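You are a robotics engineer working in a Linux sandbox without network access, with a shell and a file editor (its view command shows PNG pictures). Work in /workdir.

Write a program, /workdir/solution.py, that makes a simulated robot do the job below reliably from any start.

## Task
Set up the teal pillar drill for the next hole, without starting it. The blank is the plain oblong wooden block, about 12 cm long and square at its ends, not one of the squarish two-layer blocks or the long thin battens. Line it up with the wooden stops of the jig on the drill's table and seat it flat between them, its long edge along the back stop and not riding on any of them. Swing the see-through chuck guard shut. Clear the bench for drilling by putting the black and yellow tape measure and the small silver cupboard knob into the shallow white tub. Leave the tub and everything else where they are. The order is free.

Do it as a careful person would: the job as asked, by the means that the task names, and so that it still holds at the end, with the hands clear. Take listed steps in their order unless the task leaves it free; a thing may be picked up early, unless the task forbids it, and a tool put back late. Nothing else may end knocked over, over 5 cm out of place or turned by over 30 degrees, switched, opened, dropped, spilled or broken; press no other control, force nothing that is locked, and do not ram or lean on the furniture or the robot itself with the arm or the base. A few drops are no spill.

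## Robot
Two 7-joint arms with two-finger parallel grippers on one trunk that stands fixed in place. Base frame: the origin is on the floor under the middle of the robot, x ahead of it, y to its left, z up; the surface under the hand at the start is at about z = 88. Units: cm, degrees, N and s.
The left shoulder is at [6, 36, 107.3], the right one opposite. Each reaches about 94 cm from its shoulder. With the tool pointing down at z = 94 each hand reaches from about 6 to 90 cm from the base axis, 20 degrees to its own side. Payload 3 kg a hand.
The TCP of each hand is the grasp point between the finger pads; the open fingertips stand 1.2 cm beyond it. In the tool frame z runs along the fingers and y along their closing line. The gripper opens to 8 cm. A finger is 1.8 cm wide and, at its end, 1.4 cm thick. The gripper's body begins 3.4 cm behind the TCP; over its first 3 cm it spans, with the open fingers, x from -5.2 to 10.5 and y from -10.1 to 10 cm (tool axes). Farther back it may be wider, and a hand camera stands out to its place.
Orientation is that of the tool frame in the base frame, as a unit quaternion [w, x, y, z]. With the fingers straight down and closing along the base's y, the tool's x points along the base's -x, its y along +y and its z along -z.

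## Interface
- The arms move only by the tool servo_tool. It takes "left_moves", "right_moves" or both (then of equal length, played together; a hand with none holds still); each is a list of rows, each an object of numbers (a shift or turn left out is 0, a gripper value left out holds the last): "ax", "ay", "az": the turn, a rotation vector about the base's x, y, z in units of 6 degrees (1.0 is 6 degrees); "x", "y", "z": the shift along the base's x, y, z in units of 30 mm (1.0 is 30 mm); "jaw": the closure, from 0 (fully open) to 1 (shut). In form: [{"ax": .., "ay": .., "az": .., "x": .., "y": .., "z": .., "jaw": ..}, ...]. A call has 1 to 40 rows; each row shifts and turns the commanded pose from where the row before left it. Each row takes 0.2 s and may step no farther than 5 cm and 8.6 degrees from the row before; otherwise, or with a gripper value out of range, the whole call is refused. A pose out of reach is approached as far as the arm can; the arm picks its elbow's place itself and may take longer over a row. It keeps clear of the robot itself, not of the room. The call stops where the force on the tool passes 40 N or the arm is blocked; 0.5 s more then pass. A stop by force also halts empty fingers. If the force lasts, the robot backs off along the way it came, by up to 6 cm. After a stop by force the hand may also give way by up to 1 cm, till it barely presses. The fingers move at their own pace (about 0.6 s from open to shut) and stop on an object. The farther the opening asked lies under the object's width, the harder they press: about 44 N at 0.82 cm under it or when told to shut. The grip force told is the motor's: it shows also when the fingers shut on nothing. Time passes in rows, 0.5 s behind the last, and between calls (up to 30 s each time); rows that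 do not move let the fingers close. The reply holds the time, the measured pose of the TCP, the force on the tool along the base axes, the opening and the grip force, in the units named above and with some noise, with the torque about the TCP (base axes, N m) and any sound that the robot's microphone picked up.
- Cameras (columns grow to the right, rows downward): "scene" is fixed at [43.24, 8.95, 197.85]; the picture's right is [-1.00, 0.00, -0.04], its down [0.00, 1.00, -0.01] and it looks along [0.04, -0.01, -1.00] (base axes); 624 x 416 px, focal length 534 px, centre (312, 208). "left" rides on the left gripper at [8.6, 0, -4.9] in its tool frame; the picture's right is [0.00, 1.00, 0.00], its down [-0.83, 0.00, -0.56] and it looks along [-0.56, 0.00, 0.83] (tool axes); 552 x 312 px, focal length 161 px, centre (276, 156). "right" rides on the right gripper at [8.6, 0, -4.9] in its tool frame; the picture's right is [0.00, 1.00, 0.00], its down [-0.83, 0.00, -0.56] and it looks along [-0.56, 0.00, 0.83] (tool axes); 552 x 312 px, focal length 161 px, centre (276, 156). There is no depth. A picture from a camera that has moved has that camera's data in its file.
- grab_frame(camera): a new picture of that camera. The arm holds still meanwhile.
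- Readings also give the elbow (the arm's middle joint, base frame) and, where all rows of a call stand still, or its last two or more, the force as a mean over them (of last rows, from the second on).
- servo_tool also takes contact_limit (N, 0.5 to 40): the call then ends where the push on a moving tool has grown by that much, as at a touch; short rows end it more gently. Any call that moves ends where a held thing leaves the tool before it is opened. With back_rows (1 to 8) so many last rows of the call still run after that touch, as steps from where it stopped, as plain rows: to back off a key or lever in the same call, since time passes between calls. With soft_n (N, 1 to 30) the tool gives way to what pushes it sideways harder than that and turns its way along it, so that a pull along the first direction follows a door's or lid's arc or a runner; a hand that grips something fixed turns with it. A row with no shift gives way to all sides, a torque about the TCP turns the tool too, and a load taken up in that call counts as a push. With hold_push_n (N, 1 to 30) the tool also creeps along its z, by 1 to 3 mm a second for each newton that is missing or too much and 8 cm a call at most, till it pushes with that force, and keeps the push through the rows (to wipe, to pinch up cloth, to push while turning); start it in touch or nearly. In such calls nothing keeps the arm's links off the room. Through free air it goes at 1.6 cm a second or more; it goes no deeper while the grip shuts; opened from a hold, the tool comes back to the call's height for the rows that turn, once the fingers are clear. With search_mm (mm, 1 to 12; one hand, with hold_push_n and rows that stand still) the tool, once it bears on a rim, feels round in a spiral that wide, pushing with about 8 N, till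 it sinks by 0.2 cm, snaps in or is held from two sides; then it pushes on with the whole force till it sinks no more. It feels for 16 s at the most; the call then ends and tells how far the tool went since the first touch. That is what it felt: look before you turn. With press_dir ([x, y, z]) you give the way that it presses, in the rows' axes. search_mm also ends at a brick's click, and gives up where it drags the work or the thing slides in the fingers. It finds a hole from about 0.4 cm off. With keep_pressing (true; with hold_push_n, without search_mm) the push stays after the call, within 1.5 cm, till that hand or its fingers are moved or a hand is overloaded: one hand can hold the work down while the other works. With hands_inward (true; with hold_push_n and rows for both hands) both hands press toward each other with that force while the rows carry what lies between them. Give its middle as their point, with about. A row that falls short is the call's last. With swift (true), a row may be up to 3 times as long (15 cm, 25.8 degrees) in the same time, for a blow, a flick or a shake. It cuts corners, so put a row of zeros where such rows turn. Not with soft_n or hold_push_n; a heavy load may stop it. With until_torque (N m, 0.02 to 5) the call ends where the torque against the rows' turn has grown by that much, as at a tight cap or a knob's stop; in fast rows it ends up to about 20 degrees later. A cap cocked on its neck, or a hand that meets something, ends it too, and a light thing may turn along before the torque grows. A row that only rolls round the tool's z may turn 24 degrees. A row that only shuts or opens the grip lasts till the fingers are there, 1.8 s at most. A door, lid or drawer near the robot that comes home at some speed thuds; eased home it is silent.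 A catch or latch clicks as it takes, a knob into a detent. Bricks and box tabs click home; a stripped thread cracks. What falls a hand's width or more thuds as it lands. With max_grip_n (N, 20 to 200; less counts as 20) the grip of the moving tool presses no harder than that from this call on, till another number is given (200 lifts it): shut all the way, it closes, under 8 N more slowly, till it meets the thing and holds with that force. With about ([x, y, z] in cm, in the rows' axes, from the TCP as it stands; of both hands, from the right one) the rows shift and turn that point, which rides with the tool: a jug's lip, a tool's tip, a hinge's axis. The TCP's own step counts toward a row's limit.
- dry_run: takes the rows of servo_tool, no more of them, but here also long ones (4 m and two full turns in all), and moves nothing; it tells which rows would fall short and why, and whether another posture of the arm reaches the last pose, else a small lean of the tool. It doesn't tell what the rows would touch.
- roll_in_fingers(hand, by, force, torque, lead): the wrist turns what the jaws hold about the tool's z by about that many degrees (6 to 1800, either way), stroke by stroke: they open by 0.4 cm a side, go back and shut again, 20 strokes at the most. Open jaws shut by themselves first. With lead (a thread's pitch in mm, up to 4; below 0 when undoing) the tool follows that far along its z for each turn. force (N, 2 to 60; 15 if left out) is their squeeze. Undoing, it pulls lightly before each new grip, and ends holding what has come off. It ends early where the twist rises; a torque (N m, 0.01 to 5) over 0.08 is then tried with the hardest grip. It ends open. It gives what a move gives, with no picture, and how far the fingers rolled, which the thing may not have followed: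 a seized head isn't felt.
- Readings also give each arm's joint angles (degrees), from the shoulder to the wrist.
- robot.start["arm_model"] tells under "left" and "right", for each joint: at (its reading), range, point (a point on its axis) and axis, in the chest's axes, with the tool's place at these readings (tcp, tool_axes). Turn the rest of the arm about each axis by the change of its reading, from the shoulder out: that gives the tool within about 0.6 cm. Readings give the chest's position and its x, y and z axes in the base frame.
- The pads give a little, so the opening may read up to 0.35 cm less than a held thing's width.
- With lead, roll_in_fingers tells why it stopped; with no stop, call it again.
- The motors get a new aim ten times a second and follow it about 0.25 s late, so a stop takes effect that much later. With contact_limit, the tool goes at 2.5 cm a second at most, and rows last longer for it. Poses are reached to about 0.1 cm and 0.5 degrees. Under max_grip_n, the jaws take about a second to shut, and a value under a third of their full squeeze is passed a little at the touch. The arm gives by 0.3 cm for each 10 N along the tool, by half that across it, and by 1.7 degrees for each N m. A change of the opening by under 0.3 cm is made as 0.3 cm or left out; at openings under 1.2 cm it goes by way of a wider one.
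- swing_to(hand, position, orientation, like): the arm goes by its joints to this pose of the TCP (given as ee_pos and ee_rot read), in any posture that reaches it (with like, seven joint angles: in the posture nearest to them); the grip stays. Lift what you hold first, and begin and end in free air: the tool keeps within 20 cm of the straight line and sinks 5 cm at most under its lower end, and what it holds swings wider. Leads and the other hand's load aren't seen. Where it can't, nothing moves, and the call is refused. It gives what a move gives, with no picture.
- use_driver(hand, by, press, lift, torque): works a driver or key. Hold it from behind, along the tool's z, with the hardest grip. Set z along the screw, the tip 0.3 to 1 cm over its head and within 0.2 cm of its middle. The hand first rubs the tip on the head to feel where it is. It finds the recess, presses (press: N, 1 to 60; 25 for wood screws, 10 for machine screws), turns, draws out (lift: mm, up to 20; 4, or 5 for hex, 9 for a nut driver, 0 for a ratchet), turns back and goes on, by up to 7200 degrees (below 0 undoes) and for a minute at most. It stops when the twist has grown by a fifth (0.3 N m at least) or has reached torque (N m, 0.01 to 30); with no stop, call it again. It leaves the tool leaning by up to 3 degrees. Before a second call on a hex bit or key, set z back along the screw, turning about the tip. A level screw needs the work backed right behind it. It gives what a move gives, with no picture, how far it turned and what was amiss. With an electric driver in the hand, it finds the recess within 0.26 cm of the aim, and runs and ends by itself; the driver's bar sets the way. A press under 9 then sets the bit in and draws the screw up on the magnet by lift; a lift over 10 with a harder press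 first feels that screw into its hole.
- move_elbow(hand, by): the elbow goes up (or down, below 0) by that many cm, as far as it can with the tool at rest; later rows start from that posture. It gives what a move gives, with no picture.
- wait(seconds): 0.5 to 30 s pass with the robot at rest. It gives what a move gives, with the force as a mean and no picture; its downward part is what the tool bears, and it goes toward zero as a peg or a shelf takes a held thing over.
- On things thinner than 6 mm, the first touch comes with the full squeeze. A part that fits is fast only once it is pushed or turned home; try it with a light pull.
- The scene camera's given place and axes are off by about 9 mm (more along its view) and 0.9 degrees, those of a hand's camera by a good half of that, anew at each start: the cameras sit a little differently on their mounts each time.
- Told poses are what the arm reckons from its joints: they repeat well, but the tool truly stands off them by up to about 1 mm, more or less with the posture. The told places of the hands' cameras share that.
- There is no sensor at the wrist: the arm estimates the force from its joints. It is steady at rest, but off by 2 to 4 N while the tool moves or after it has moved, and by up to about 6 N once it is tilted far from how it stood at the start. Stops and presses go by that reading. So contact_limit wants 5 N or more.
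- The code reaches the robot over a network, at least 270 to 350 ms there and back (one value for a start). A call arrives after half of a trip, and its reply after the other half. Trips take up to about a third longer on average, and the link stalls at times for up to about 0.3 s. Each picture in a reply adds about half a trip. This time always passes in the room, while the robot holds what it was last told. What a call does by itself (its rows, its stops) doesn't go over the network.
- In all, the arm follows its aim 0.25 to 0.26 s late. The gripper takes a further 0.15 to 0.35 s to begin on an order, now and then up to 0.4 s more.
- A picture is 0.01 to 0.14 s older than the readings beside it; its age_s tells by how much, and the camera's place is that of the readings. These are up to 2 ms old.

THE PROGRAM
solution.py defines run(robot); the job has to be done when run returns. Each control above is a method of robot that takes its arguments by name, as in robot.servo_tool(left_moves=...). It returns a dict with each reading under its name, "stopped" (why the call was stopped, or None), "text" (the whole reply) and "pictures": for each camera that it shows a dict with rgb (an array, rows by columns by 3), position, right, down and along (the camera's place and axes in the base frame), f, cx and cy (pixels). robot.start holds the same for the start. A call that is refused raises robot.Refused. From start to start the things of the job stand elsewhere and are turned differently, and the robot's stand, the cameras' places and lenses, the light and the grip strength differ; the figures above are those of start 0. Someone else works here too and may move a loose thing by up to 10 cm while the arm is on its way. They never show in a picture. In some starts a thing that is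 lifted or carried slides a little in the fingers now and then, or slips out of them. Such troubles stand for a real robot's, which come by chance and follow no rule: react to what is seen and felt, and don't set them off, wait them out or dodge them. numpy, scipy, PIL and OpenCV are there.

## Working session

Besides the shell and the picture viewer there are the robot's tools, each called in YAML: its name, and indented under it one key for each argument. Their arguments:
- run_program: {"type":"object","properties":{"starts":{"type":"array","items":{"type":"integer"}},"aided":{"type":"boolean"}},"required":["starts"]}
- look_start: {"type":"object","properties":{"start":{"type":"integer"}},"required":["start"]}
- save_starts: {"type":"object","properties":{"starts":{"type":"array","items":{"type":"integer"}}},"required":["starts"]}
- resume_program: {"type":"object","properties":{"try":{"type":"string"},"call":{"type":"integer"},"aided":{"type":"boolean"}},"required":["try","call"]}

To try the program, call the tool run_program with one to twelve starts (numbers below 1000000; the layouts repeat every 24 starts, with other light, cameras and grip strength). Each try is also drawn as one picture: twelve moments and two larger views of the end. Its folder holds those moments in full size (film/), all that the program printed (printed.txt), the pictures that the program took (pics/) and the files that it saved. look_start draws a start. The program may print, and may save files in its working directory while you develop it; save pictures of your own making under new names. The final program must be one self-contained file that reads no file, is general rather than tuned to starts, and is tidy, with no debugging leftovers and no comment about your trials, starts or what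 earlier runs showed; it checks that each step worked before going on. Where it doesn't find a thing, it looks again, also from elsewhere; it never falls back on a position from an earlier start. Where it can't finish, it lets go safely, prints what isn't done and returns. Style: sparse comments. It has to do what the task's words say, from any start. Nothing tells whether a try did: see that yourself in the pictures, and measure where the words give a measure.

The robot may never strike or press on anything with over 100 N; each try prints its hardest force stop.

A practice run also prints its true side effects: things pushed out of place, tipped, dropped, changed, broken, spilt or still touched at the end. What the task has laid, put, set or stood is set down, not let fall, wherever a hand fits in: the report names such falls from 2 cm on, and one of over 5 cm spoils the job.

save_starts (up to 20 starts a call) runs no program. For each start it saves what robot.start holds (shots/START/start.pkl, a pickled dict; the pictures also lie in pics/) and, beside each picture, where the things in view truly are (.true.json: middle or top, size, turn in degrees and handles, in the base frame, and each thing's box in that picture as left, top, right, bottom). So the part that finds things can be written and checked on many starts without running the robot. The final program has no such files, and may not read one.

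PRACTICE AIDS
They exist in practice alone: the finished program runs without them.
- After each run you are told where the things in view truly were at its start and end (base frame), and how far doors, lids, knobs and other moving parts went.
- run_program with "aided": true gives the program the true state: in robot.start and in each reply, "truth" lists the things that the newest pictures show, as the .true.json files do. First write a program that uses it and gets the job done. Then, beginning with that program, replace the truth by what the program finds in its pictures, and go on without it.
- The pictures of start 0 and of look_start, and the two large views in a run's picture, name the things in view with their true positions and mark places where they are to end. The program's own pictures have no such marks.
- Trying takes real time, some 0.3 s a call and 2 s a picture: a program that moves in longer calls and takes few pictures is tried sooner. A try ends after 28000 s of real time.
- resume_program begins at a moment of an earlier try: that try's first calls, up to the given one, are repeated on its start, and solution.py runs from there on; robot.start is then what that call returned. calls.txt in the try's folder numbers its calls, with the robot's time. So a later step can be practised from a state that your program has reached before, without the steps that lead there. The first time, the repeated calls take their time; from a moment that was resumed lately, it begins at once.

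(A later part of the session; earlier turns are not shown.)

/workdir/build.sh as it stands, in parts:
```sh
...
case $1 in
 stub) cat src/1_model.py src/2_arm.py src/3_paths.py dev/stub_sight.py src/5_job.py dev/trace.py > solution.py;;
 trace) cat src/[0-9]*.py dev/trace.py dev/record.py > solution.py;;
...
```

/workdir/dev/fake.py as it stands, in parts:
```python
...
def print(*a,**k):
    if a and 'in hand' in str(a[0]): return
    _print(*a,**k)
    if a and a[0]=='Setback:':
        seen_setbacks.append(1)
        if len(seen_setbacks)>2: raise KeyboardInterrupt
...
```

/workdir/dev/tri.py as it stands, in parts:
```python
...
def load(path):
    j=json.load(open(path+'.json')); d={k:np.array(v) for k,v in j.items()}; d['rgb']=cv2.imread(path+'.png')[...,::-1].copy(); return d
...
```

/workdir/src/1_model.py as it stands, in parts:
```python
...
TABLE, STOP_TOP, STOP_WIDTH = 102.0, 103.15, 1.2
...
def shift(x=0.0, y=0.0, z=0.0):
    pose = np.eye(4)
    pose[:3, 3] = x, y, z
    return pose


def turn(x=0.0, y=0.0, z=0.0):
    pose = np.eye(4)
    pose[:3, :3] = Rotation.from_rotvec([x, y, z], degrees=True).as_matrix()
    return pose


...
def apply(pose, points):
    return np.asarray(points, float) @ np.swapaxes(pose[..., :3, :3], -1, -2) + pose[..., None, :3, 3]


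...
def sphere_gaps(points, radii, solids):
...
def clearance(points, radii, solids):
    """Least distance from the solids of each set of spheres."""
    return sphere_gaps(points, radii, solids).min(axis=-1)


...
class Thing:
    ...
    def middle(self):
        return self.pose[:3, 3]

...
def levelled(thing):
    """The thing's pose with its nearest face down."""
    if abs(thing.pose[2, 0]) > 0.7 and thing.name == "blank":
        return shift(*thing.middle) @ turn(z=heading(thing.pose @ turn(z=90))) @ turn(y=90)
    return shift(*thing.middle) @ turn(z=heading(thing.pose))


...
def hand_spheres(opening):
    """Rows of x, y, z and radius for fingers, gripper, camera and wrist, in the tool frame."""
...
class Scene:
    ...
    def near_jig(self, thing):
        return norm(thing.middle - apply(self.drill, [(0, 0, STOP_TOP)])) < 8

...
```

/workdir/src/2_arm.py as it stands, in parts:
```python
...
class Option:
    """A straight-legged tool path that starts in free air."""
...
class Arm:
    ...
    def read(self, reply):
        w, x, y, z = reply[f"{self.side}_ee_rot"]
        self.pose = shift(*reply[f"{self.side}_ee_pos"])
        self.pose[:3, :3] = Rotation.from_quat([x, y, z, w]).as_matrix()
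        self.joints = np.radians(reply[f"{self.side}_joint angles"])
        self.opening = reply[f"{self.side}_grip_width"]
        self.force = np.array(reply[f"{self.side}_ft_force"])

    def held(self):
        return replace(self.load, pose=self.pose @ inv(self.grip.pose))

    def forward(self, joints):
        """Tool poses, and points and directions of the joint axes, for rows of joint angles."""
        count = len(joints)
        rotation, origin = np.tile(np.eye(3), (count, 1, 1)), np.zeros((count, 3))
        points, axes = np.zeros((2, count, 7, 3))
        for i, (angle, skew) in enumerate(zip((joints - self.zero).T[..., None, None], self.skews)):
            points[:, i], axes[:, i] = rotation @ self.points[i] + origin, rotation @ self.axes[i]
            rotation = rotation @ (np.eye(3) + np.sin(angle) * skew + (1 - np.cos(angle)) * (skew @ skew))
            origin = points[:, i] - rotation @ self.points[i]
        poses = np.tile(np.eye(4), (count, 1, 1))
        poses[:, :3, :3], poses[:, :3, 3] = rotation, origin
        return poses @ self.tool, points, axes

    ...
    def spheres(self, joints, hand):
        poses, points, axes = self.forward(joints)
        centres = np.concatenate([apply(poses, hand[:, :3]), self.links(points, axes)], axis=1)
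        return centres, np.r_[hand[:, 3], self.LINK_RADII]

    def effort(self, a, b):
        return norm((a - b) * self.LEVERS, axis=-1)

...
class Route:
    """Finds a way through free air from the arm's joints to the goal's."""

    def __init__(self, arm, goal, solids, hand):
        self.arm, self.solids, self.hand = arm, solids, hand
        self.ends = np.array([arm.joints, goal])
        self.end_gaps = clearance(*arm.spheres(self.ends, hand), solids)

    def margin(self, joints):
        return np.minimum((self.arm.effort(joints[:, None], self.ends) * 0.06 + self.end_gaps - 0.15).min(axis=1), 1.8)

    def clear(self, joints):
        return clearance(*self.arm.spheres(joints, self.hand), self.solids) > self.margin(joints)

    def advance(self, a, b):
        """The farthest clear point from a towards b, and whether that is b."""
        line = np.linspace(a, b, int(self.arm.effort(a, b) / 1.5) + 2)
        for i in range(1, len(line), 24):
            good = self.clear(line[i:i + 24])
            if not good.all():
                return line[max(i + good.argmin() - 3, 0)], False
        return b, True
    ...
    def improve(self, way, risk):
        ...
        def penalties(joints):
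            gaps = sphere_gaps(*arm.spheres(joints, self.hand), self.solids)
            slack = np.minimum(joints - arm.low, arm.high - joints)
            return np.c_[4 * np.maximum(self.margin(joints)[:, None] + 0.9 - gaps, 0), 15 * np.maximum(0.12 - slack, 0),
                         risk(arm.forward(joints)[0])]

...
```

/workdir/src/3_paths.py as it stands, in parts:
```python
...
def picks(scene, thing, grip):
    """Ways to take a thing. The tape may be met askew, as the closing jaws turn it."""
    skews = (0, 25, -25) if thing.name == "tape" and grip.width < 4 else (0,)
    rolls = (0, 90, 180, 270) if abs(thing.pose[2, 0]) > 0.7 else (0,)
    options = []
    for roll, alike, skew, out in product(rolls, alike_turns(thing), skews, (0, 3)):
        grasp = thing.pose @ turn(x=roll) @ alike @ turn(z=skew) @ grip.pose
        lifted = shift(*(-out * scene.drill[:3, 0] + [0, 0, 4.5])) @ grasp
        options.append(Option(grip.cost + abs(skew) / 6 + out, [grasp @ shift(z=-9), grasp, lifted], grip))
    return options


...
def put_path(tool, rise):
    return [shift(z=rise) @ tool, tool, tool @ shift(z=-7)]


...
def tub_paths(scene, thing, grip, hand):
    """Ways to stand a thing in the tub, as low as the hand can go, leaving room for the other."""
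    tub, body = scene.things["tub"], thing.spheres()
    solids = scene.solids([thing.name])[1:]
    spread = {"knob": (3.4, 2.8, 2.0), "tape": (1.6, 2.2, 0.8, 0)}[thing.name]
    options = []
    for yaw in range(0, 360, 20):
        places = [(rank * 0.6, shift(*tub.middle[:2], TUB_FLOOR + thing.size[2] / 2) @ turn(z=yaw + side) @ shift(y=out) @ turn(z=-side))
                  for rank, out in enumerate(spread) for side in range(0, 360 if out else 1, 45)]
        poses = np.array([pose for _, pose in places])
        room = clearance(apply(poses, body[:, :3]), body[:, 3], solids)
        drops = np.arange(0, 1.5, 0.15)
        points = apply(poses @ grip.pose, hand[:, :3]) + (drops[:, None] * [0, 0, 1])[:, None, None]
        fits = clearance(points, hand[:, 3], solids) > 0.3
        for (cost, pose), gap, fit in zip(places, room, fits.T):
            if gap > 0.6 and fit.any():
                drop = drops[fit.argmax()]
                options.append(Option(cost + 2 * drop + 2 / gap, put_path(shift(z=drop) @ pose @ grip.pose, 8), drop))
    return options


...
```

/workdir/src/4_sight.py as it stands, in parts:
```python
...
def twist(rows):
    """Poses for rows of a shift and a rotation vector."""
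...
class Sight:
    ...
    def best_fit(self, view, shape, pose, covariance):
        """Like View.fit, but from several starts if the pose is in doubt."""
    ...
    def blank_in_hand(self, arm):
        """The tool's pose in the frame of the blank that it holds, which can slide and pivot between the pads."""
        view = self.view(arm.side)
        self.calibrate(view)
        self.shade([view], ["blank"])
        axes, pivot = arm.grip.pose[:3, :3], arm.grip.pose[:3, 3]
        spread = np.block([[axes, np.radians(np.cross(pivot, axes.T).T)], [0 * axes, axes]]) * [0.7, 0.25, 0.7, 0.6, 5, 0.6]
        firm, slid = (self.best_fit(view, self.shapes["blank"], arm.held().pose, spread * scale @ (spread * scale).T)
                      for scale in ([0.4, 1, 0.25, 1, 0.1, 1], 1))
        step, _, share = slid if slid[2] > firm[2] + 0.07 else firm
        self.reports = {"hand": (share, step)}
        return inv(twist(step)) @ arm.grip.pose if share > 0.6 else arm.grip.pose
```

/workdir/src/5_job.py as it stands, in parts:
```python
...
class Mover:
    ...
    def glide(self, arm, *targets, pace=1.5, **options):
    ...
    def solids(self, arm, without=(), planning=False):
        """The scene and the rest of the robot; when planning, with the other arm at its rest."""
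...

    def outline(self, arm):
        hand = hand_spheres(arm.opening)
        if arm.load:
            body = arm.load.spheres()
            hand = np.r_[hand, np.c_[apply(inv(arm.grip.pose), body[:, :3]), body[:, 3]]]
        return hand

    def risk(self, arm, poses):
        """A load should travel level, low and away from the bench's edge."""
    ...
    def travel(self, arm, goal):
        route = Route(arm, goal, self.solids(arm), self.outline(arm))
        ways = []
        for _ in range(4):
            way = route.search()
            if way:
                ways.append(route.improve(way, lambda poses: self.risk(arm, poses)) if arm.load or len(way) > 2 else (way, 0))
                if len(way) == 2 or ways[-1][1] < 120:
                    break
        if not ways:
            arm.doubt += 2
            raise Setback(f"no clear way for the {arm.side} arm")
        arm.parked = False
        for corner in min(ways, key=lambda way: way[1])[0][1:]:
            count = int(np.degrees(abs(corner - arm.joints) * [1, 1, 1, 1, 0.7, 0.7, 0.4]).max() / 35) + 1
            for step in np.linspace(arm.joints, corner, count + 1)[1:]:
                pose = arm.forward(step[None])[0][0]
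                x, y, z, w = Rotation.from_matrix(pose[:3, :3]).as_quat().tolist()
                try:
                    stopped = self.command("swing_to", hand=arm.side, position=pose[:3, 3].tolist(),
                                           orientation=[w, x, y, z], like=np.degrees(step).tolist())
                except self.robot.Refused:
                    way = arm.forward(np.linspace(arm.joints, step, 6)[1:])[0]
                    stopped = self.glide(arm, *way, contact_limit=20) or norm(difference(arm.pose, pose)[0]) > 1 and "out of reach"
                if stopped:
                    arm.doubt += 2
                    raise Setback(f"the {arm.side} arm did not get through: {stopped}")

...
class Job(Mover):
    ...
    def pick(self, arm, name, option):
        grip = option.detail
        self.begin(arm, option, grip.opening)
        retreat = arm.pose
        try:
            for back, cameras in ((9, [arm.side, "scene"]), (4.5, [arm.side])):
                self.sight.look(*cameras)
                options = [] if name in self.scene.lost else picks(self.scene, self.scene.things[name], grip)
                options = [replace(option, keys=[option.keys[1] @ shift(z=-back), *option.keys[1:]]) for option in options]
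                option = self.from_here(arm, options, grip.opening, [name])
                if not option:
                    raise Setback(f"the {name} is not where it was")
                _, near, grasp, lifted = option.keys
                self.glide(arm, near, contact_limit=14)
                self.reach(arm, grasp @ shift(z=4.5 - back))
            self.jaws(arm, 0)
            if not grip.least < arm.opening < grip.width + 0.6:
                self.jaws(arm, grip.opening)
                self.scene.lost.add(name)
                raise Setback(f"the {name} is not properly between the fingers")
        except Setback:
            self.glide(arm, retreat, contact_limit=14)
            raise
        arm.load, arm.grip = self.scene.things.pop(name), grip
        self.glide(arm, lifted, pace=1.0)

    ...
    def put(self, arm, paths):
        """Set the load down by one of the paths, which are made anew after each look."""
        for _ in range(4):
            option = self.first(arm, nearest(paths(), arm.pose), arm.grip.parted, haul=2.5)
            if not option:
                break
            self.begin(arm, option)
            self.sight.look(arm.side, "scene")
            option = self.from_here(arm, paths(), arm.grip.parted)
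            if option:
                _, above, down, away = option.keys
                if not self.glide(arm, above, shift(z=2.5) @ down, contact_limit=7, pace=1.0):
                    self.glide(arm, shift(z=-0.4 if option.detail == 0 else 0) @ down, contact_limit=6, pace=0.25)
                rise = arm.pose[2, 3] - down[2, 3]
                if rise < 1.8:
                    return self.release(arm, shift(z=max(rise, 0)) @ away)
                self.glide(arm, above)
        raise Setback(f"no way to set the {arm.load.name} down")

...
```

View /workdir/runs/011_start4/film.png

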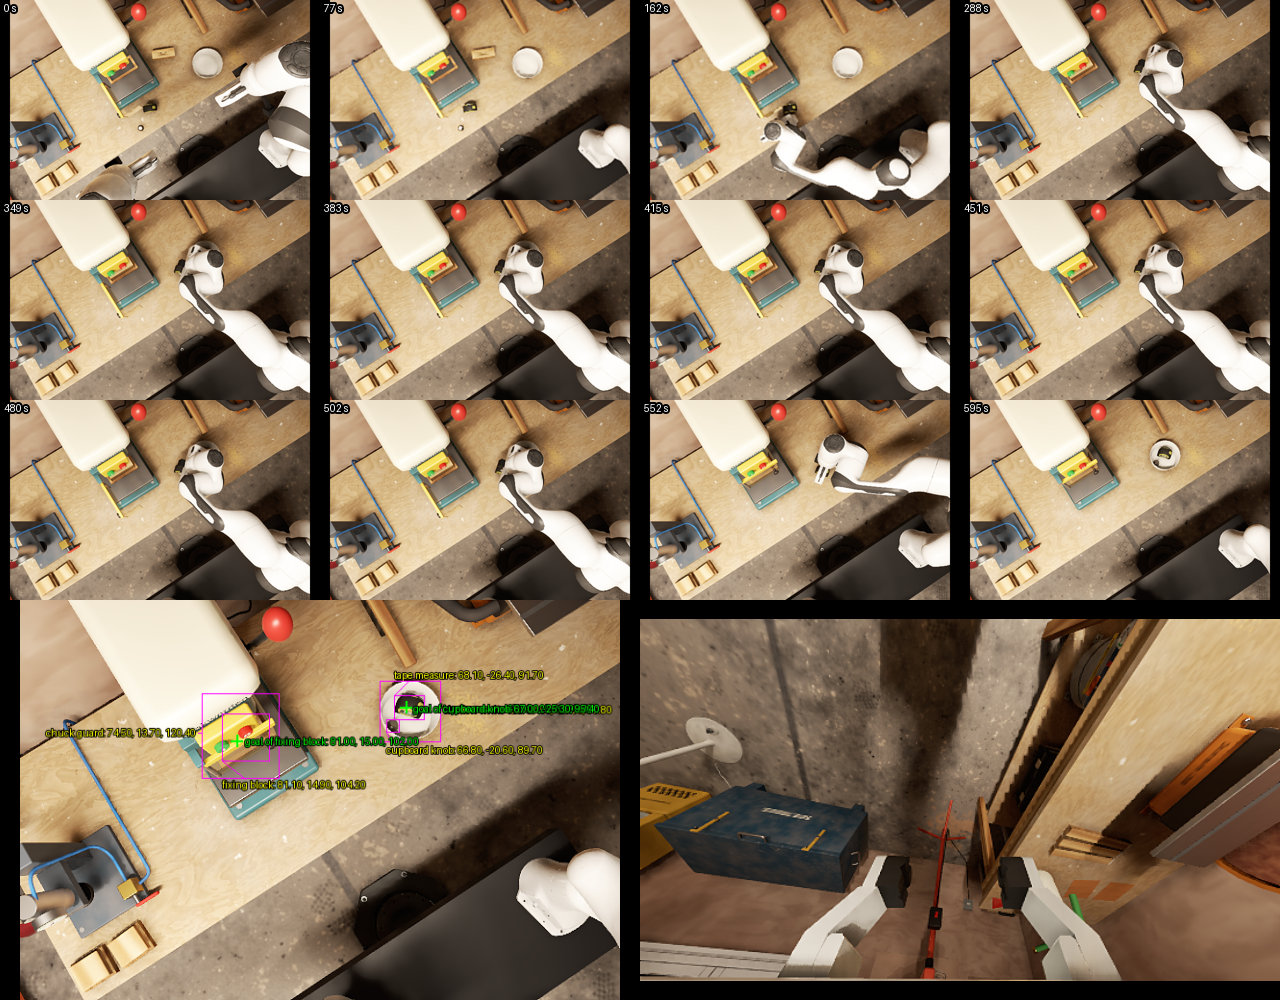

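```bash
cd /workdir && sed -n '/^  \[16\]/,/^  \[18\]/p' runs/011_start4/trace.txt | cut -c1-150; ls runs/011_start4/pics | sed -n 20,40p; cat dev/mont.py; grep -v "swing " runs/011_start4/trace.txt | cut -c1-200 | tail -32
```

```text
  [16] look r fit 0.94 D[ 0.01 -0.   -0.15] |tape a0.79 w0.8 e0.2 g90 0.7s
   95 servo r [-22.44  -3.44  96.86] w 6.16/0 F [ 0. -1. -1.] lim 14 rows 1  
   96 servo r [-21.92  -2.14  92.65] w 6.16/0 F [ 0. -0.  0.] lim 14 rows 3  
   97 servo r [-21.9   -2.15  92.67] w 3.19/27 F [0. 0. 0.] lim None rows 3  
   98 servo r [-21.91  -2.13  97.05] w 3.19/27 F [ 1. -0. -5.] lim None rows 5  
put right
   99 swing r [-22.95  -5.73  95.22] w 3.19/27 F [0. 2. 1.] dq 1  
  100 swing r [-21.87 -10.62  95.22] w 3.19/27 F [ 0.  6. 14.] dq 1  
  101 swing r [-17.09 -31.06 100.68] w 3.19/27 F [ 1. -0. -5.] dq 2  
  102 swing r [-19.4 -40.5 101. ] w 3.19/27 F [ 0.  0. -6.] dq 3  
  [17] look rs fit 1.00,1.00 D[ 0.02  0.01 -0.13] |knob a0.56 w1.3*[-14.2 -41.9  89.8] e0.2 |tub a0.82 w0.7*[-17.7 -44.   90.8] e0.2 g90 3.9s
  105 servo r [-18.6  -42.99  95.68] w 3.19/27 F [-1. -0. -4.] lim 7 rows 9 stopped in row 9 (right hand): the force on the tool changed by as much as
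  106 servo r [-18.72 -43.33 101.01] w 3.19/27 F [-0. -1. -5.] lim None rows 4  
  107 swing r [-19.33 -44.11 101.03] w 3.19/27 F [ 0.  0. -4.] dq 2  
  [18] look rs fit 1.00,1.00 D[ 0.02  0.01 -0.13] |knob a0.63 w0.6 e0.1 |tub a0.90 w0.7 e0.1 g90 1.5s
045_scene.png
049_right.json
049_right.png
064_right.json
064_right.png
066_right.json
066_right.png
069_right.json
069_right.png
072_right.json
072_right.png
077_right.json
077_right.png
086_right.json
086_right.png
087_scene.json
087_scene.png
090_right.json
090_right.png
101_right.json
101_right.png
import sys, cv2, numpy as np
def mont(files, cols, scale=1.0, out='view/m.png', labels=None):
    ims=[cv2.imread(f) if isinstance(f,str) else f for f in files]
    ims=[cv2.resize(i,None,fx=scale,fy=scale,interpolation=cv2.INTER_CUBIC if scale>1 else cv2.INTER_AREA) for i in ims]
    h=max(i.shape[0] for i in ims); w=max(i.shape[1] for i in ims)
    rows=(len(ims)+cols-1)//cols
    M=np.zeros((rows*h,cols*w,3),np.uint8)
    for k,i in enumerate(ims):
        M[k//cols*h:k//cols*h+i.shape[0],k%cols*w:k%cols*w+i.shape[1]]=i
        if labels: cv2.putText(M,str(labels[k]),(k%cols*w+3,k//cols*h+16),0,0.55,(255,0,255),2)
    cv2.imwrite(out,M)
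if __name__=='__main__':
    mont(sys.argv[4:],int(sys.argv[2]),float(sys.argv[3]),sys.argv[1])
swing_guard
park right
  315 servo l [-65.41  57.18 129.67] w 0.00/20 F [-3. -0. -2.] lim None rows 3  
  318 servo l [ -9.78  -0.9  119.53] w 0.00/20 F [-4. -2.  0.] lim 12 rows 33  ['click', 'heard: click']
  319 servo l [-13.53  -1.06 122.73] w 0.00/20 F [-4. -3. -1.] lim None rows 4  
  [63] look ls fit 1.00,0.99 D[ 0.03 -0.02 -0.17] |blank a0.87 w0.9*[ -0.   -0.  104.2] e0.1 |tape a0.77 w0.8 e0.1 |knob a0.69 w0.5*[-14.3 -35.7  89.8] e0.1 |tub a0.84 w0.9*[-14.  -40.5  90.8] e0.2 g0
search tape
search tub
plan tape
pick right tape
park left
  324 servo r [-65.04 -87.53 129.66] w 6.23/0 F [ 2.  0. -2.] lim None rows 3  
  [64] look rs fit 0.99,0.99 D[ 0.04 -0.01 -0.17] |tape a0.81 w0.8 e0.1 |knob a0.68 w0.5 e0.2 |tub a0.56 w0.4 e0.3 g0 1.6s
  329 servo r [-14.59 -26.38 101.64] w 6.23/0 F [-0. -0. -2.] lim 14 rows 1  
  330 servo r [-14.48 -26.42  97.17] w 6.23/0 F [-2.  0. -1.] lim 14 rows 3  
  [65] look r fit 0.98 D[ 0.04 -0.01 -0.17] |tape a0.76 w0.8 e0.3 |knob a0.43 w0.3 e0.2 |tub a0.37 w0.3 e0.3 g0 1.5s
  332 servo r [-14.59 -26.46  97.25] w 6.23/0 F [-1. -0. -1.] lim 14 rows 1  
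  333 servo r [-14.66 -26.52  92.64] w 6.23/0 F [-1.  1. -1.] lim 14 rows 4  
  334 servo r [-14.67 -26.53  92.67] w 3.19/27 F [-0.  1. -0.] lim None rows 3  
  335 servo r [-14.7  -26.48  97.23] w 3.19/27 F [ 0.  0. -5.] lim None rows 5  
put right
  [66] look rs fit 0.93,1.00 D[ 0.04 -0.01 -0.17] |knob a0.56 w1.1*[-14.4 -35.5  89.8] e0.2 |tub a0.54 w1.0*[-14.1 -40.4  90.8] e0.2 g0 3.9s
  340 servo r [-13.16 -41.63  95.46] w 3.19/26 F [ 0.  0. -4.] lim 7 rows 7  
  341 servo r [-13.05 -41.66  93.08] w 3.19/27 F [-0.  0. -3.] lim 6 rows 12 stopped in row 12 (right hand): the force on the tool changed by as much as was asked; the commanded pose now lies on the r
release right
  342 servo r [-13.05 -41.66  93.07] w 4.48/0 F [-0.  0. -1.] lim None rows 3  
  343 servo r [-13.19 -41.57 100.09] w 4.48/0 F [ 1. -0. -2.] lim None rows 8  
  [67] look r fit 0.92 D[ 0.04 -0.01 -0.17] |tape a0.85 w0.8 e0.2 |knob a0.54 w0.8 e0.4 |tub a0.53 w0.7 e0.3 g0 1.5s
let_go
park right
  [68] look s fit 1.00 D[ 0.04 -0.01 -0.17] |tape a0.79 w0.8 e0.2 |knob a0.68 w0.5 e0.4 |tub a0.82 w0.8 e0.3 g0 1.0s
The drill is set up.
```

```bash
cd /workdir && ls runs/011_start4/pics | grep right.png | tr '\n' ' '; P=runs/011_start4/pics; python dev/mont.py view/m.png 2 1.2 $P/090_right.png $P/101_right.png $P/$(ls $P | grep right.png | sed -n 22p) $P/$(ls $P | grep right.png | tail -3 | head -1) && echo ok
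```

```text
000_right.png 014_right.png 044_right.png 049_right.png 064_right.png 066_right.png 069_right.png 072_right.png 077_right.png 086_right.png 090_right.png 101_right.png 108_right.png 112_right.png 116_right.png 126_right.png 132_right.png 137_right.png 142_right.png 146_right.png 150_right.png 156_right.png 162_right.png 168_right.png 173_right.png 176_right.png 182_right.png 188_right.png 194_right.png 198_right.png 201_right.png 206_right.png 211_right.png 216_right.png 220_right.png 223_right.png 228_right.png 233_right.png 238_right.png 242_right.png 245_right.png 250_right.png 255_right.png 260_right.png 264_right.png 267_right.png 272_right.png 277_right.png 282_right.png 286_right.png 289_right.png 294_right.png 299_right.png 304_right.png 308_right.png 311_right.png 316_right.png 321_right.png 326_right.png 330_right.png 333_right.png 352_right.png 356_right.png 363_right.png 369_right.png ok
```

```bash
cd /workdir && P=runs/011_start4/pics; python - <<'E'
import json
L=json.load(open('runs/011_start4/looks.json'))
for i in (16,17,22,66): print(i,L[i]['pics'])
E
python dev/mont.py view/m.png 2 1.2 $P/101_right.png $P/108_right.png $P/132_right.png $P/363_right.png && echo ok
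```

```text
16 [[94, 'right']]
17 [[103, 'right'], [104, 'scene']]
22 [[126, 'right'], [127, 'scene']]
66 [[338, 'right'], [339, 'scene']]
ok
```

View /workdir/view/m.png

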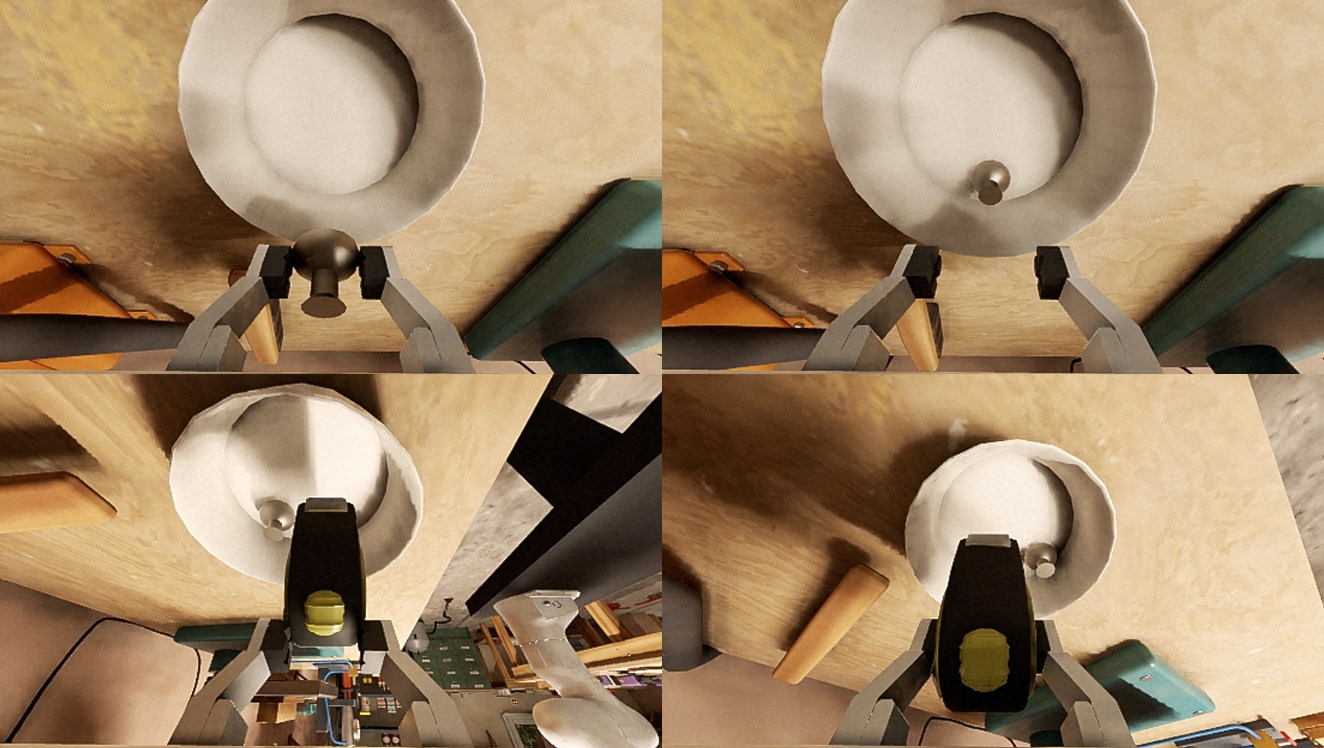

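```bash
cd /workdir && python - <<'E'
import re
def sub(path, old, new):
    s=open(path).read(); assert s.count(old)==1,(path,old,s.count(old)); open(path,'w').write(s.replace(old,new))
A='src/2_arm.py'
sub(A,'''    """Finds a way through free air from the arm's joints to the goal's."""

    def __init__(self, arm, goal, solids, hand):
        self.arm, self.solids, self.hand = arm, solids, hand
        self.ends = np.array([arm.joints, goal])
        self.end_gaps = clearance(*arm.spheres(self.ends, hand), solids)

    def margin(self, joints):
        return np.minimum((self.arm.effort(joints[:, None], self.ends) * 0.06 + self.end_gaps - 0.15).min(axis=1), 1.8)

    def clear(self, joints):
        return clearance(*self.arm.spheres(joints, self.hand), self.solids) > self.margin(joints)
''','''    """Finds a way through free air from the arm's joints to the goal's, with room for a load to slide in the fingers."""

    def __init__(self, arm, goal, solids):
        slid = arm.load_spheres(sag=1.6)
        self.arm, self.solids, self.hand = arm, solids, np.r_[slid, arm.load_spheres(), hand_spheres(arm.opening)]
        self.ends = np.array([arm.joints, goal])
        gaps = self.gaps(self.ends)
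        self.end_gaps = np.minimum(gaps, gaps[:, len(slid):].min(axis=1, keepdims=True))

    def gaps(self, joints):
        return sphere_gaps(*self.arm.spheres(joints, self.hand), self.solids)

    def margins(self, joints):
        distances = self.arm.effort(joints[:, None], self.ends)[..., None]
        return np.minimum((distances * 0.06 + self.end_gaps - 0.15).min(axis=1), 1.8)

    def clear(self, joints):
        return (self.gaps(joints) > self.margins(joints)).all(axis=1)
''')
sub(A,'''            gaps = sphere_gaps(*arm.spheres(joints, self.hand), self.solids)
            slack = np.minimum(joints - arm.low, arm.high - joints)
            return np.c_[4 * np.maximum(self.margin(joints)[:, None] + 0.9 - gaps, 0), 15 * np.maximum(0.12 - slack, 0),
''','''            slack = np.minimum(joints - arm.low, arm.high - joints)
            return np.c_[4 * np.maximum(self.margins(joints) + 0.9 - self.gaps(joints), 0), 15 * np.maximum(0.12 - slack, 0),
''')
sub(A,'''    def forward(self, joints):''','''    def load_spheres(self, sag=0.0):
        if not self.load:
            return np.zeros((0, 4))
        body = self.load.spheres()
        return np.c_[apply(inv(self.pose) @ shift(z=-sag) @ self.held().pose, body[:, :3]), body[:, 3]]

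    def forward(self, joints):''')
J='src/5_job.py'
sub(J,'''    def outline(self, arm):
        hand = hand_spheres(arm.opening)
        if arm.load:
            body = arm.load.spheres()
            hand = np.r_[hand, np.c_[apply(inv(arm.grip.pose), body[:, :3]), body[:, 3]]]
        return hand

''','')
sub(J,"Route(arm, goal, self.solids(arm), self.outline(arm))","Route(arm, goal, self.solids(arm))")
sub(J,"_, near, grasp, lifted = option.keys","_, near, grasp, *way_out = option.keys")
sub(J,"self.glide(arm, lifted, pace=1.0)","self.glide(arm, *way_out, pace=1.0)")
sub(J,'''                if not self.glide(arm, above, shift(z=2.5) @ down, contact_limit=7, pace=1.0):
                    self.glide(arm, shift(z=-0.4 if option.detail == 0 else 0) @ down, contact_limit=6, pace=0.25)
                rise = arm.pose[2, 3] - down[2, 3]
                if rise < 1.8:
''','''                self.glide(arm, above, shift(z=3) @ down, contact_limit=7, pace=1.0)
                self.glide(arm, shift(z=-0.4 if option.detail == 0 else 0) @ down, contact_limit=6, pace=0.25)
                rise = arm.pose[2, 3] - down[2, 3]
                if rise < 3.6:
''')
P='src/3_paths.py'
sub(P,'''        grasp = thing.pose @ turn(x=roll) @ alike @ turn(z=skew) @ grip.pose
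        lifted = shift(*(-out * scene.drill[:3, 0] + [0, 0, 4.5])) @ grasp
        options.append(Option(grip.cost + abs(skew) / 6 + out, [grasp @ shift(z=-9), grasp, lifted], grip))
''','''        hold = turn(x=roll) @ alike @ turn(z=skew) @ grip.pose
        grasp, level = thing.pose @ hold, levelled(thing) @ hold
        if scene.near_jig(thing):
            under_the_bit = shift(z=STOP_TOP + 1.2 + thing.size[2] / 2 - thing.middle[2]) @ level
            way_out = [under_the_bit, shift(*(-(4 + out) * scene.drill[:3, 0])) @ under_the_bit]
        else:
            way_out = [shift(*(-out * scene.drill[:3, 0] + [0, 0, 4.5])) @ level]
        options.append(Option(grip.cost + abs(skew) / 6 + out, [grasp @ shift(z=-9), grasp, *way_out], grip))
''')
sub(P,'''        room = clearance(apply(poses, body[:, :3]), body[:, 3], solids)
        drops = np.arange(0, 1.5, 0.15)
''','''        room, walls = (clearance(apply(poses, body[:, :3]), body[:, 3], group) for group in (solids, tub.solids()))
        drops = np.r_[np.arange(0, 1.5, 0.15), np.arange(1.5, 3.6, 0.5)]
''')
sub(P,'''        for (cost, pose), gap, fit in zip(places, room, fits.T):
            if gap > 0.6 and fit.any():
                drop = drops[fit.argmax()]
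                options.append(Option(cost + 2 * drop + 2 / gap, put_path(shift(z=drop) @ pose @ grip.pose, 8), drop))
    return options
''','''        costs = [cost for cost, _ in places] + 2 / np.maximum(room, 0.3) + 8 * np.maximum(0.6 - room, 0)
        for cost, pose, gap, fit in zip(costs, poses, walls, fits.T):
            if gap > 0.6 and fit.any():
                drop = drops[fit.argmax()]
                options.append(Option(cost + 3 * drop, put_path(shift(z=drop) @ pose @ grip.pose, 8.5 - drop), drop))
    return options
''')
sub(P,'"tape": (1.6, 2.2, 0.8, 0)}','"tape": (1.6, 2.2, 0.8, 0, 2.8)}')
S='src/4_sight.py'
sub(S,'''        firm, slid = (self.best_fit(view, self.shapes["blank"], arm.held().pose, spread * scale @ (spread * scale).T)
                      for scale in ([0.4, 1, 0.25, 1, 0.1, 1], 1))
        step, _, share = slid if slid[2] > firm[2] + 0.07 else firm
        self.reports = {"hand": (share, step)}
        return inv(twist(step)) @ arm.grip.pose if share > 0.6 else arm.grip.pose
''','''        step, share = np.zeros(6), 0.53
        for scale in ([0.4, 1, 0.25, 1, 0.1, 1], 1, [2.2, 1, 2.2, 1, 3, 1]):
            if share < 0.93:
                fit = self.best_fit(view, self.shapes["blank"], arm.held().pose, spread * scale @ (spread * scale).T)
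                step, _, share = fit if fit[2] > share + 0.07 else (step, None, share)
        self.reports = {"hand": (share, step)}
        return inv(twist(step)) @ arm.grip.pose
''')
E
cat dev/fake.py dev/stub_sight.py dev/lib.py
```

```text
exec(open('/workdir/dev/lib.py').read())
import time,re
exec(open('/workdir/dev/stub_sight.py').read())
class Fake:
    fake=True
    class Refused(Exception): pass
    def __init__(s,i,rng=None):
        s.start=start_of(i); T=truth_of(i); s.D=true_drill(T); s.guard=90.; s.T=T
        s.arms={k:Arm(k,s.start) for k in('left','right')}
        for a in s.arms.values(): a.pose=a.forward(a.joints[None])[0][0]; a.low=a.low-np.radians(4); a.high=a.high+np.radians(4); a.held=None
        s.things={k:Thing(k,shift(*T[n]['centre'])@turn(z=T[n]['yaw']),SIZES[k]) for n,k in NAMES.items()}
        s.start['truth']=s.truth(); s.calls=0
    def truth(s):
        out=[s.T['drill jig'],dict(name='chuck guard',now=s.guard)]
        for n,k in NAMES.items():
            t=s.things[k]; out.append(dict(name=n,centre=t.middle.tolist(),yaw=heading(t.pose),foot_top_z=[0,t.size[2]]))
        return out
    def reply(s,stopped=None):
        r=dict(stopped=stopped,text='click' if s.guard<1 else ''); s.calls+=1
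        for k,a in s.arms.items():
            if a.held: a.held[0].pose=a.pose@a.held[1]
            x,y,z,w=Rotation.from_matrix(a.pose[:3,:3]).as_quat()
            r.update({k+'_ee_pos':a.pose[:3,3].tolist(),k+'_ee_rot':[w,x,y,z],k+'_joint angles':np.degrees(a.joints),k+'_grip_width':a.opening,k+'_ft_force':[0,0,0]})
        return r
    def grab_frame(s,camera): return dict(truth=s.truth())
    def wait(s,seconds): return s.reply()
    def swing_to(s,hand,position,orientation,like):
        a=s.arms[hand]; a.joints=np.radians(like); s.trail.append(a.joints); a.pose=a.forward(a.joints[None])[0][0]; return s.reply()
    def servo_tool(s,left_moves=None,right_moves=None,**o):
        a=s.arms['left' if left_moves else 'right']; pose=a.pose.copy()
        for r in left_moves or right_moves:
            if 'jaw' in r:
                w=8*(1-r['jaw'])
                if a.held and w>a.opening+.3:
                    t=a.held[0]; a.held=None; t.pose=shift(*t.middle)@turn(z=heading(t.pose)); p=(inv(s.D)@t.pose)[:3,3]
                    if abs(p[:2]).max()<3: t.pose=s.D@shift(0,0,104.2)@turn(z=90)
                    else: t.pose[2,3]=88+t.size[2]/2+.7*(norm(t.middle[:2]-s.things['tub'].middle[:2])<7)
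                    print('      release',t.name,p.round(1))
                if not a.held:
                    for t in s.things.values():
                        if norm(t.middle-a.pose[:3,3])<(5.5 if t.name=='blank' else 2) and w<t.size[1] and t.name!='tub': a.held=(t,inv(a.pose)@t.pose)
                a.opening=max(w,a.held[0].size[1] if a.held else 0); continue
            pose[:3,3]+=3*np.array([r['x'],r['y'],r['z']]); pose[:3,:3]=turn(*(6*np.array([r['ax'],r['ay'],r['az']])))[:3,:3]@pose[:3,:3]
            q,ok=a.inverse(pose[None],a.joints[None],10); a.joints=q[0]; a.pose=a.forward(q)[0][0]
            if not ok[0]: print('      SHORT',norm(a.pose[:3,3]-pose[:3,3]).round(2),np.degrees(q[0]).round())
            if a.opening<.1:
                tip=apply(inv(s.D@shift(*HINGE))@a.pose,[(x,y,1.2) for x in(-.9,.9) for y in (-1.4,1.4)])
                if 113<tip[0,2]<126 and norm(tip[:,:2],axis=1).min()<15: s.guard=max(0,min(s.guard,np.degrees(np.arctan2(-tip[:,0],-tip[:,1])).min()+(2 if norm(tip[:,:2],axis=1).mean()<11 else -13)))
        return s.reply()
def trace(cls,name,fmt):
    f=getattr(cls,name)
    def g(self,*a,**k):
        t=time.time(); r=f(self,*a,**k); print('  ',name,fmt(self,a,r),f'{time.time()-t:.1f}s',flush=True); return r
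    setattr(cls,name,g)
def show_plan(self,a,r):
    if not r: return f'{a[0]} NONE'
    arm,take,place=r; g=take.detail; return f"{a[0]} {arm.side} cost {take.cost:.1f} grip {g.pose[:3,3].round(1)} tilt {np.degrees(np.arctan2(g.pose[0,2],-g.pose[2,2])):.0f} relay {None if place is None else ((inv(self.scene.drill)@place)[:2,3].round(),round(heading(inv(self.scene.drill)@place)))}"
trace(Job,'plan',show_plan); trace(Job,'swing_guard',lambda s,a,r:s.scene.guard); trace(Job,'survey',lambda s,a,r:'')
_travel=Mover.travel
def travel(self,arm,goal):
    t=time.time(); self.robot.trail=[arm.joints]; _travel(self,arm,goal)
    if arm.load:
        q=np.concatenate([np.linspace(a,b,12) for a,b in zip(self.robot.trail,self.robot.trail[1:])]); L=inv(self.scene.drill)@arm.forward(q)[0]@inv(arm.grip.pose); p=L[:,:3,3]
        ds=norm(np.gradient(p,axis=0),axis=1); h=p[:,2]-88-arm.load.size[2]/2; ins=p[:,0]+33
        print(f'      carry {arm.load.name} {arm.side} n {len(self.robot.trail)-1} len {ds.sum():.0f} hmax {h.max():.0f} umin {p[:,0].min():.0f} risky {ds[ins<0.6*h].sum():.0f} tilt {np.degrees(np.arccos(L[:,2,2].clip(-1,1))).max():.0f} {time.time()-t:.0f}s')
Mover.travel=travel
_first=Mover.first
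def first(self,arm,options,*a,**k):
    r=_first(self,arm,options,*a,**k)
    if r and isinstance(r.detail,Insertion) and arm.load: print('      ',arm.side,r.detail,round(r.cost,1))
    return r
Mover.first=first
_print=print; seen_setbacks=[]
def print(*a,**k):
    if a and 'in hand' in str(a[0]): return
    _print(*a,**k)
    if a and a[0]=='Setback:':
        seen_setbacks.append(1)
        if len(seen_setbacks)>2: raise KeyboardInterrupt
if __name__=='__main__':
    for i in map(int,sys.argv[1:]):
        print('== start',i); t=time.time(); f=Fake(i); seen_setbacks.clear()
        try: run(f)
        except KeyboardInterrupt: print('GAVE UP')
        print('  calls',f.calls,f'{time.time()-t:.0f}s')
# ---------------------------------------------------------------- truth stub
import json
TRUE_NAMES={'fixing block':'blank','tape measure':'tape','cupboard knob':'knob','shallow white tub':'tub'}
class Sight:
    def __init__(self, robot, scene, arms):
        self.robot, self.scene, self.arms, self.log = robot, scene, arms, []
    def learn(self, truth):
        T={t['name']:t for t in truth}; seen=set()
        if 'drill jig' in T: j=T['drill jig']; self.scene.drill=shift(*j['top'][:2])@turn(z=j['yaw']+90)
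        if 'chuck guard' in T: self.scene.guard=T['chuck guard']['now']
        held=[a.load.name for a in self.arms if a.load]
        for n,k in TRUE_NAMES.items():
            if n in T:
                t=T[n]; pose=shift(*t['centre'])@turn(z=0 if k in('knob','tub') else t['yaw']); size=SIZES[k]
                if k=='tape' and t['foot_top_z'][1]-t['foot_top_z'][0]<4.5: size=(7.0,6.7,3.2)
                if k in held: self.held=pose; continue
                self.scene.things[k]=Thing(k,pose,size); seen.add(k)
        return seen
    def note(self, kind, replies):
        if getattr(self.robot,'fake',False) is True: return
        self.log.append(dict(kind=kind,pics=[(r.get('call',0),c) for r in replies for c in r['pictures']],
            truth=list({t['name']:t for r in replies for t in r['truth']}.values()),
            arms={a.side:dict(pose=a.pose.tolist(),joints=a.joints.tolist(),opening=a.opening,load=a.load and [a.load.name,list(a.load.size)],grip=a.load and a.grip.pose.tolist()) for a in self.arms}))
        with open('looks.json','w') as f: json.dump(self.log,f)
    def begin(self):
        self.note('begin',[self.robot.start]); self.learn(self.robot.start['truth'])
        assert self.scene.drill is not None
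    def look(self,*cameras,kind='look'):
        replies=[self.robot.grab_frame(camera=c) for c in cameras]; self.note(kind,replies)
        return self.learn([t for r in replies for t in r['truth']])
    def blank_in_hand(self,arm):
        self.look(arm.side,kind='hand'); pose=arm.pose@inv(arm.grip.pose)
        print('   in hand off',(inv(pose)@self.held)[:3,3].round(2),'drill frame',(inv(self.scene.drill)@self.held)[:3,3].round(2))
        pose[:3,3]=self.held[:3,3]
        return inv(pose)@arm.pose


import glob,json,pickle,sys
sys.path.insert(0,'/workdir/dev')
for f in sorted(glob.glob('/workdir/src/[0-9]*.py')): exec(compile(open(f).read(),f,'exec'))
from mont import mont
def start_of(i): return pickle.load(open(f'/workdir/shots/{i}/start.pkl','rb'))
def truth_of(i):
    T={}
    for c in ('scene','left','right'):
        for t in json.load(open(f'/workdir/shots/{i}/pics/000_{c}.true.json'))['things']: T.setdefault(t['name'],t)
    return T
def load_pic(path):
    j=json.load(open(path+'.json')); d={k:np.array(v) for k,v in j.items()}; d['rgb']=cv2.imread(path+'.png')[...,::-1].copy(); return d
NAMES={'fixing block':'blank','tape measure':'tape','cupboard knob':'knob','shallow white tub':'tub'}
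def true_drill(T): j=T['drill jig']; return shift(*j['top'][:2])@turn(z=j['yaw']+90)
def load_run(folder):
    """list of looks with pictures attached"""
    import os
    looks=json.load(open(folder+'/looks.json')); files=sorted(f[:-4] for f in glob.glob(folder+'/pics/*.png') if not os.path.basename(f).startswith('000'))
    k=0
    for L in looks:
        L['files']={}
        for n,c in L['pics']:
            if L['kind']=='begin': L['files'][c]=f'{folder}/pics/000_{c}'
            else:
                assert files[k].endswith(c),(files[k],c); L['files'][c]=files[k]; k+=1
        L['T']={t['name']:t for t in L['truth']}
    return looks
```

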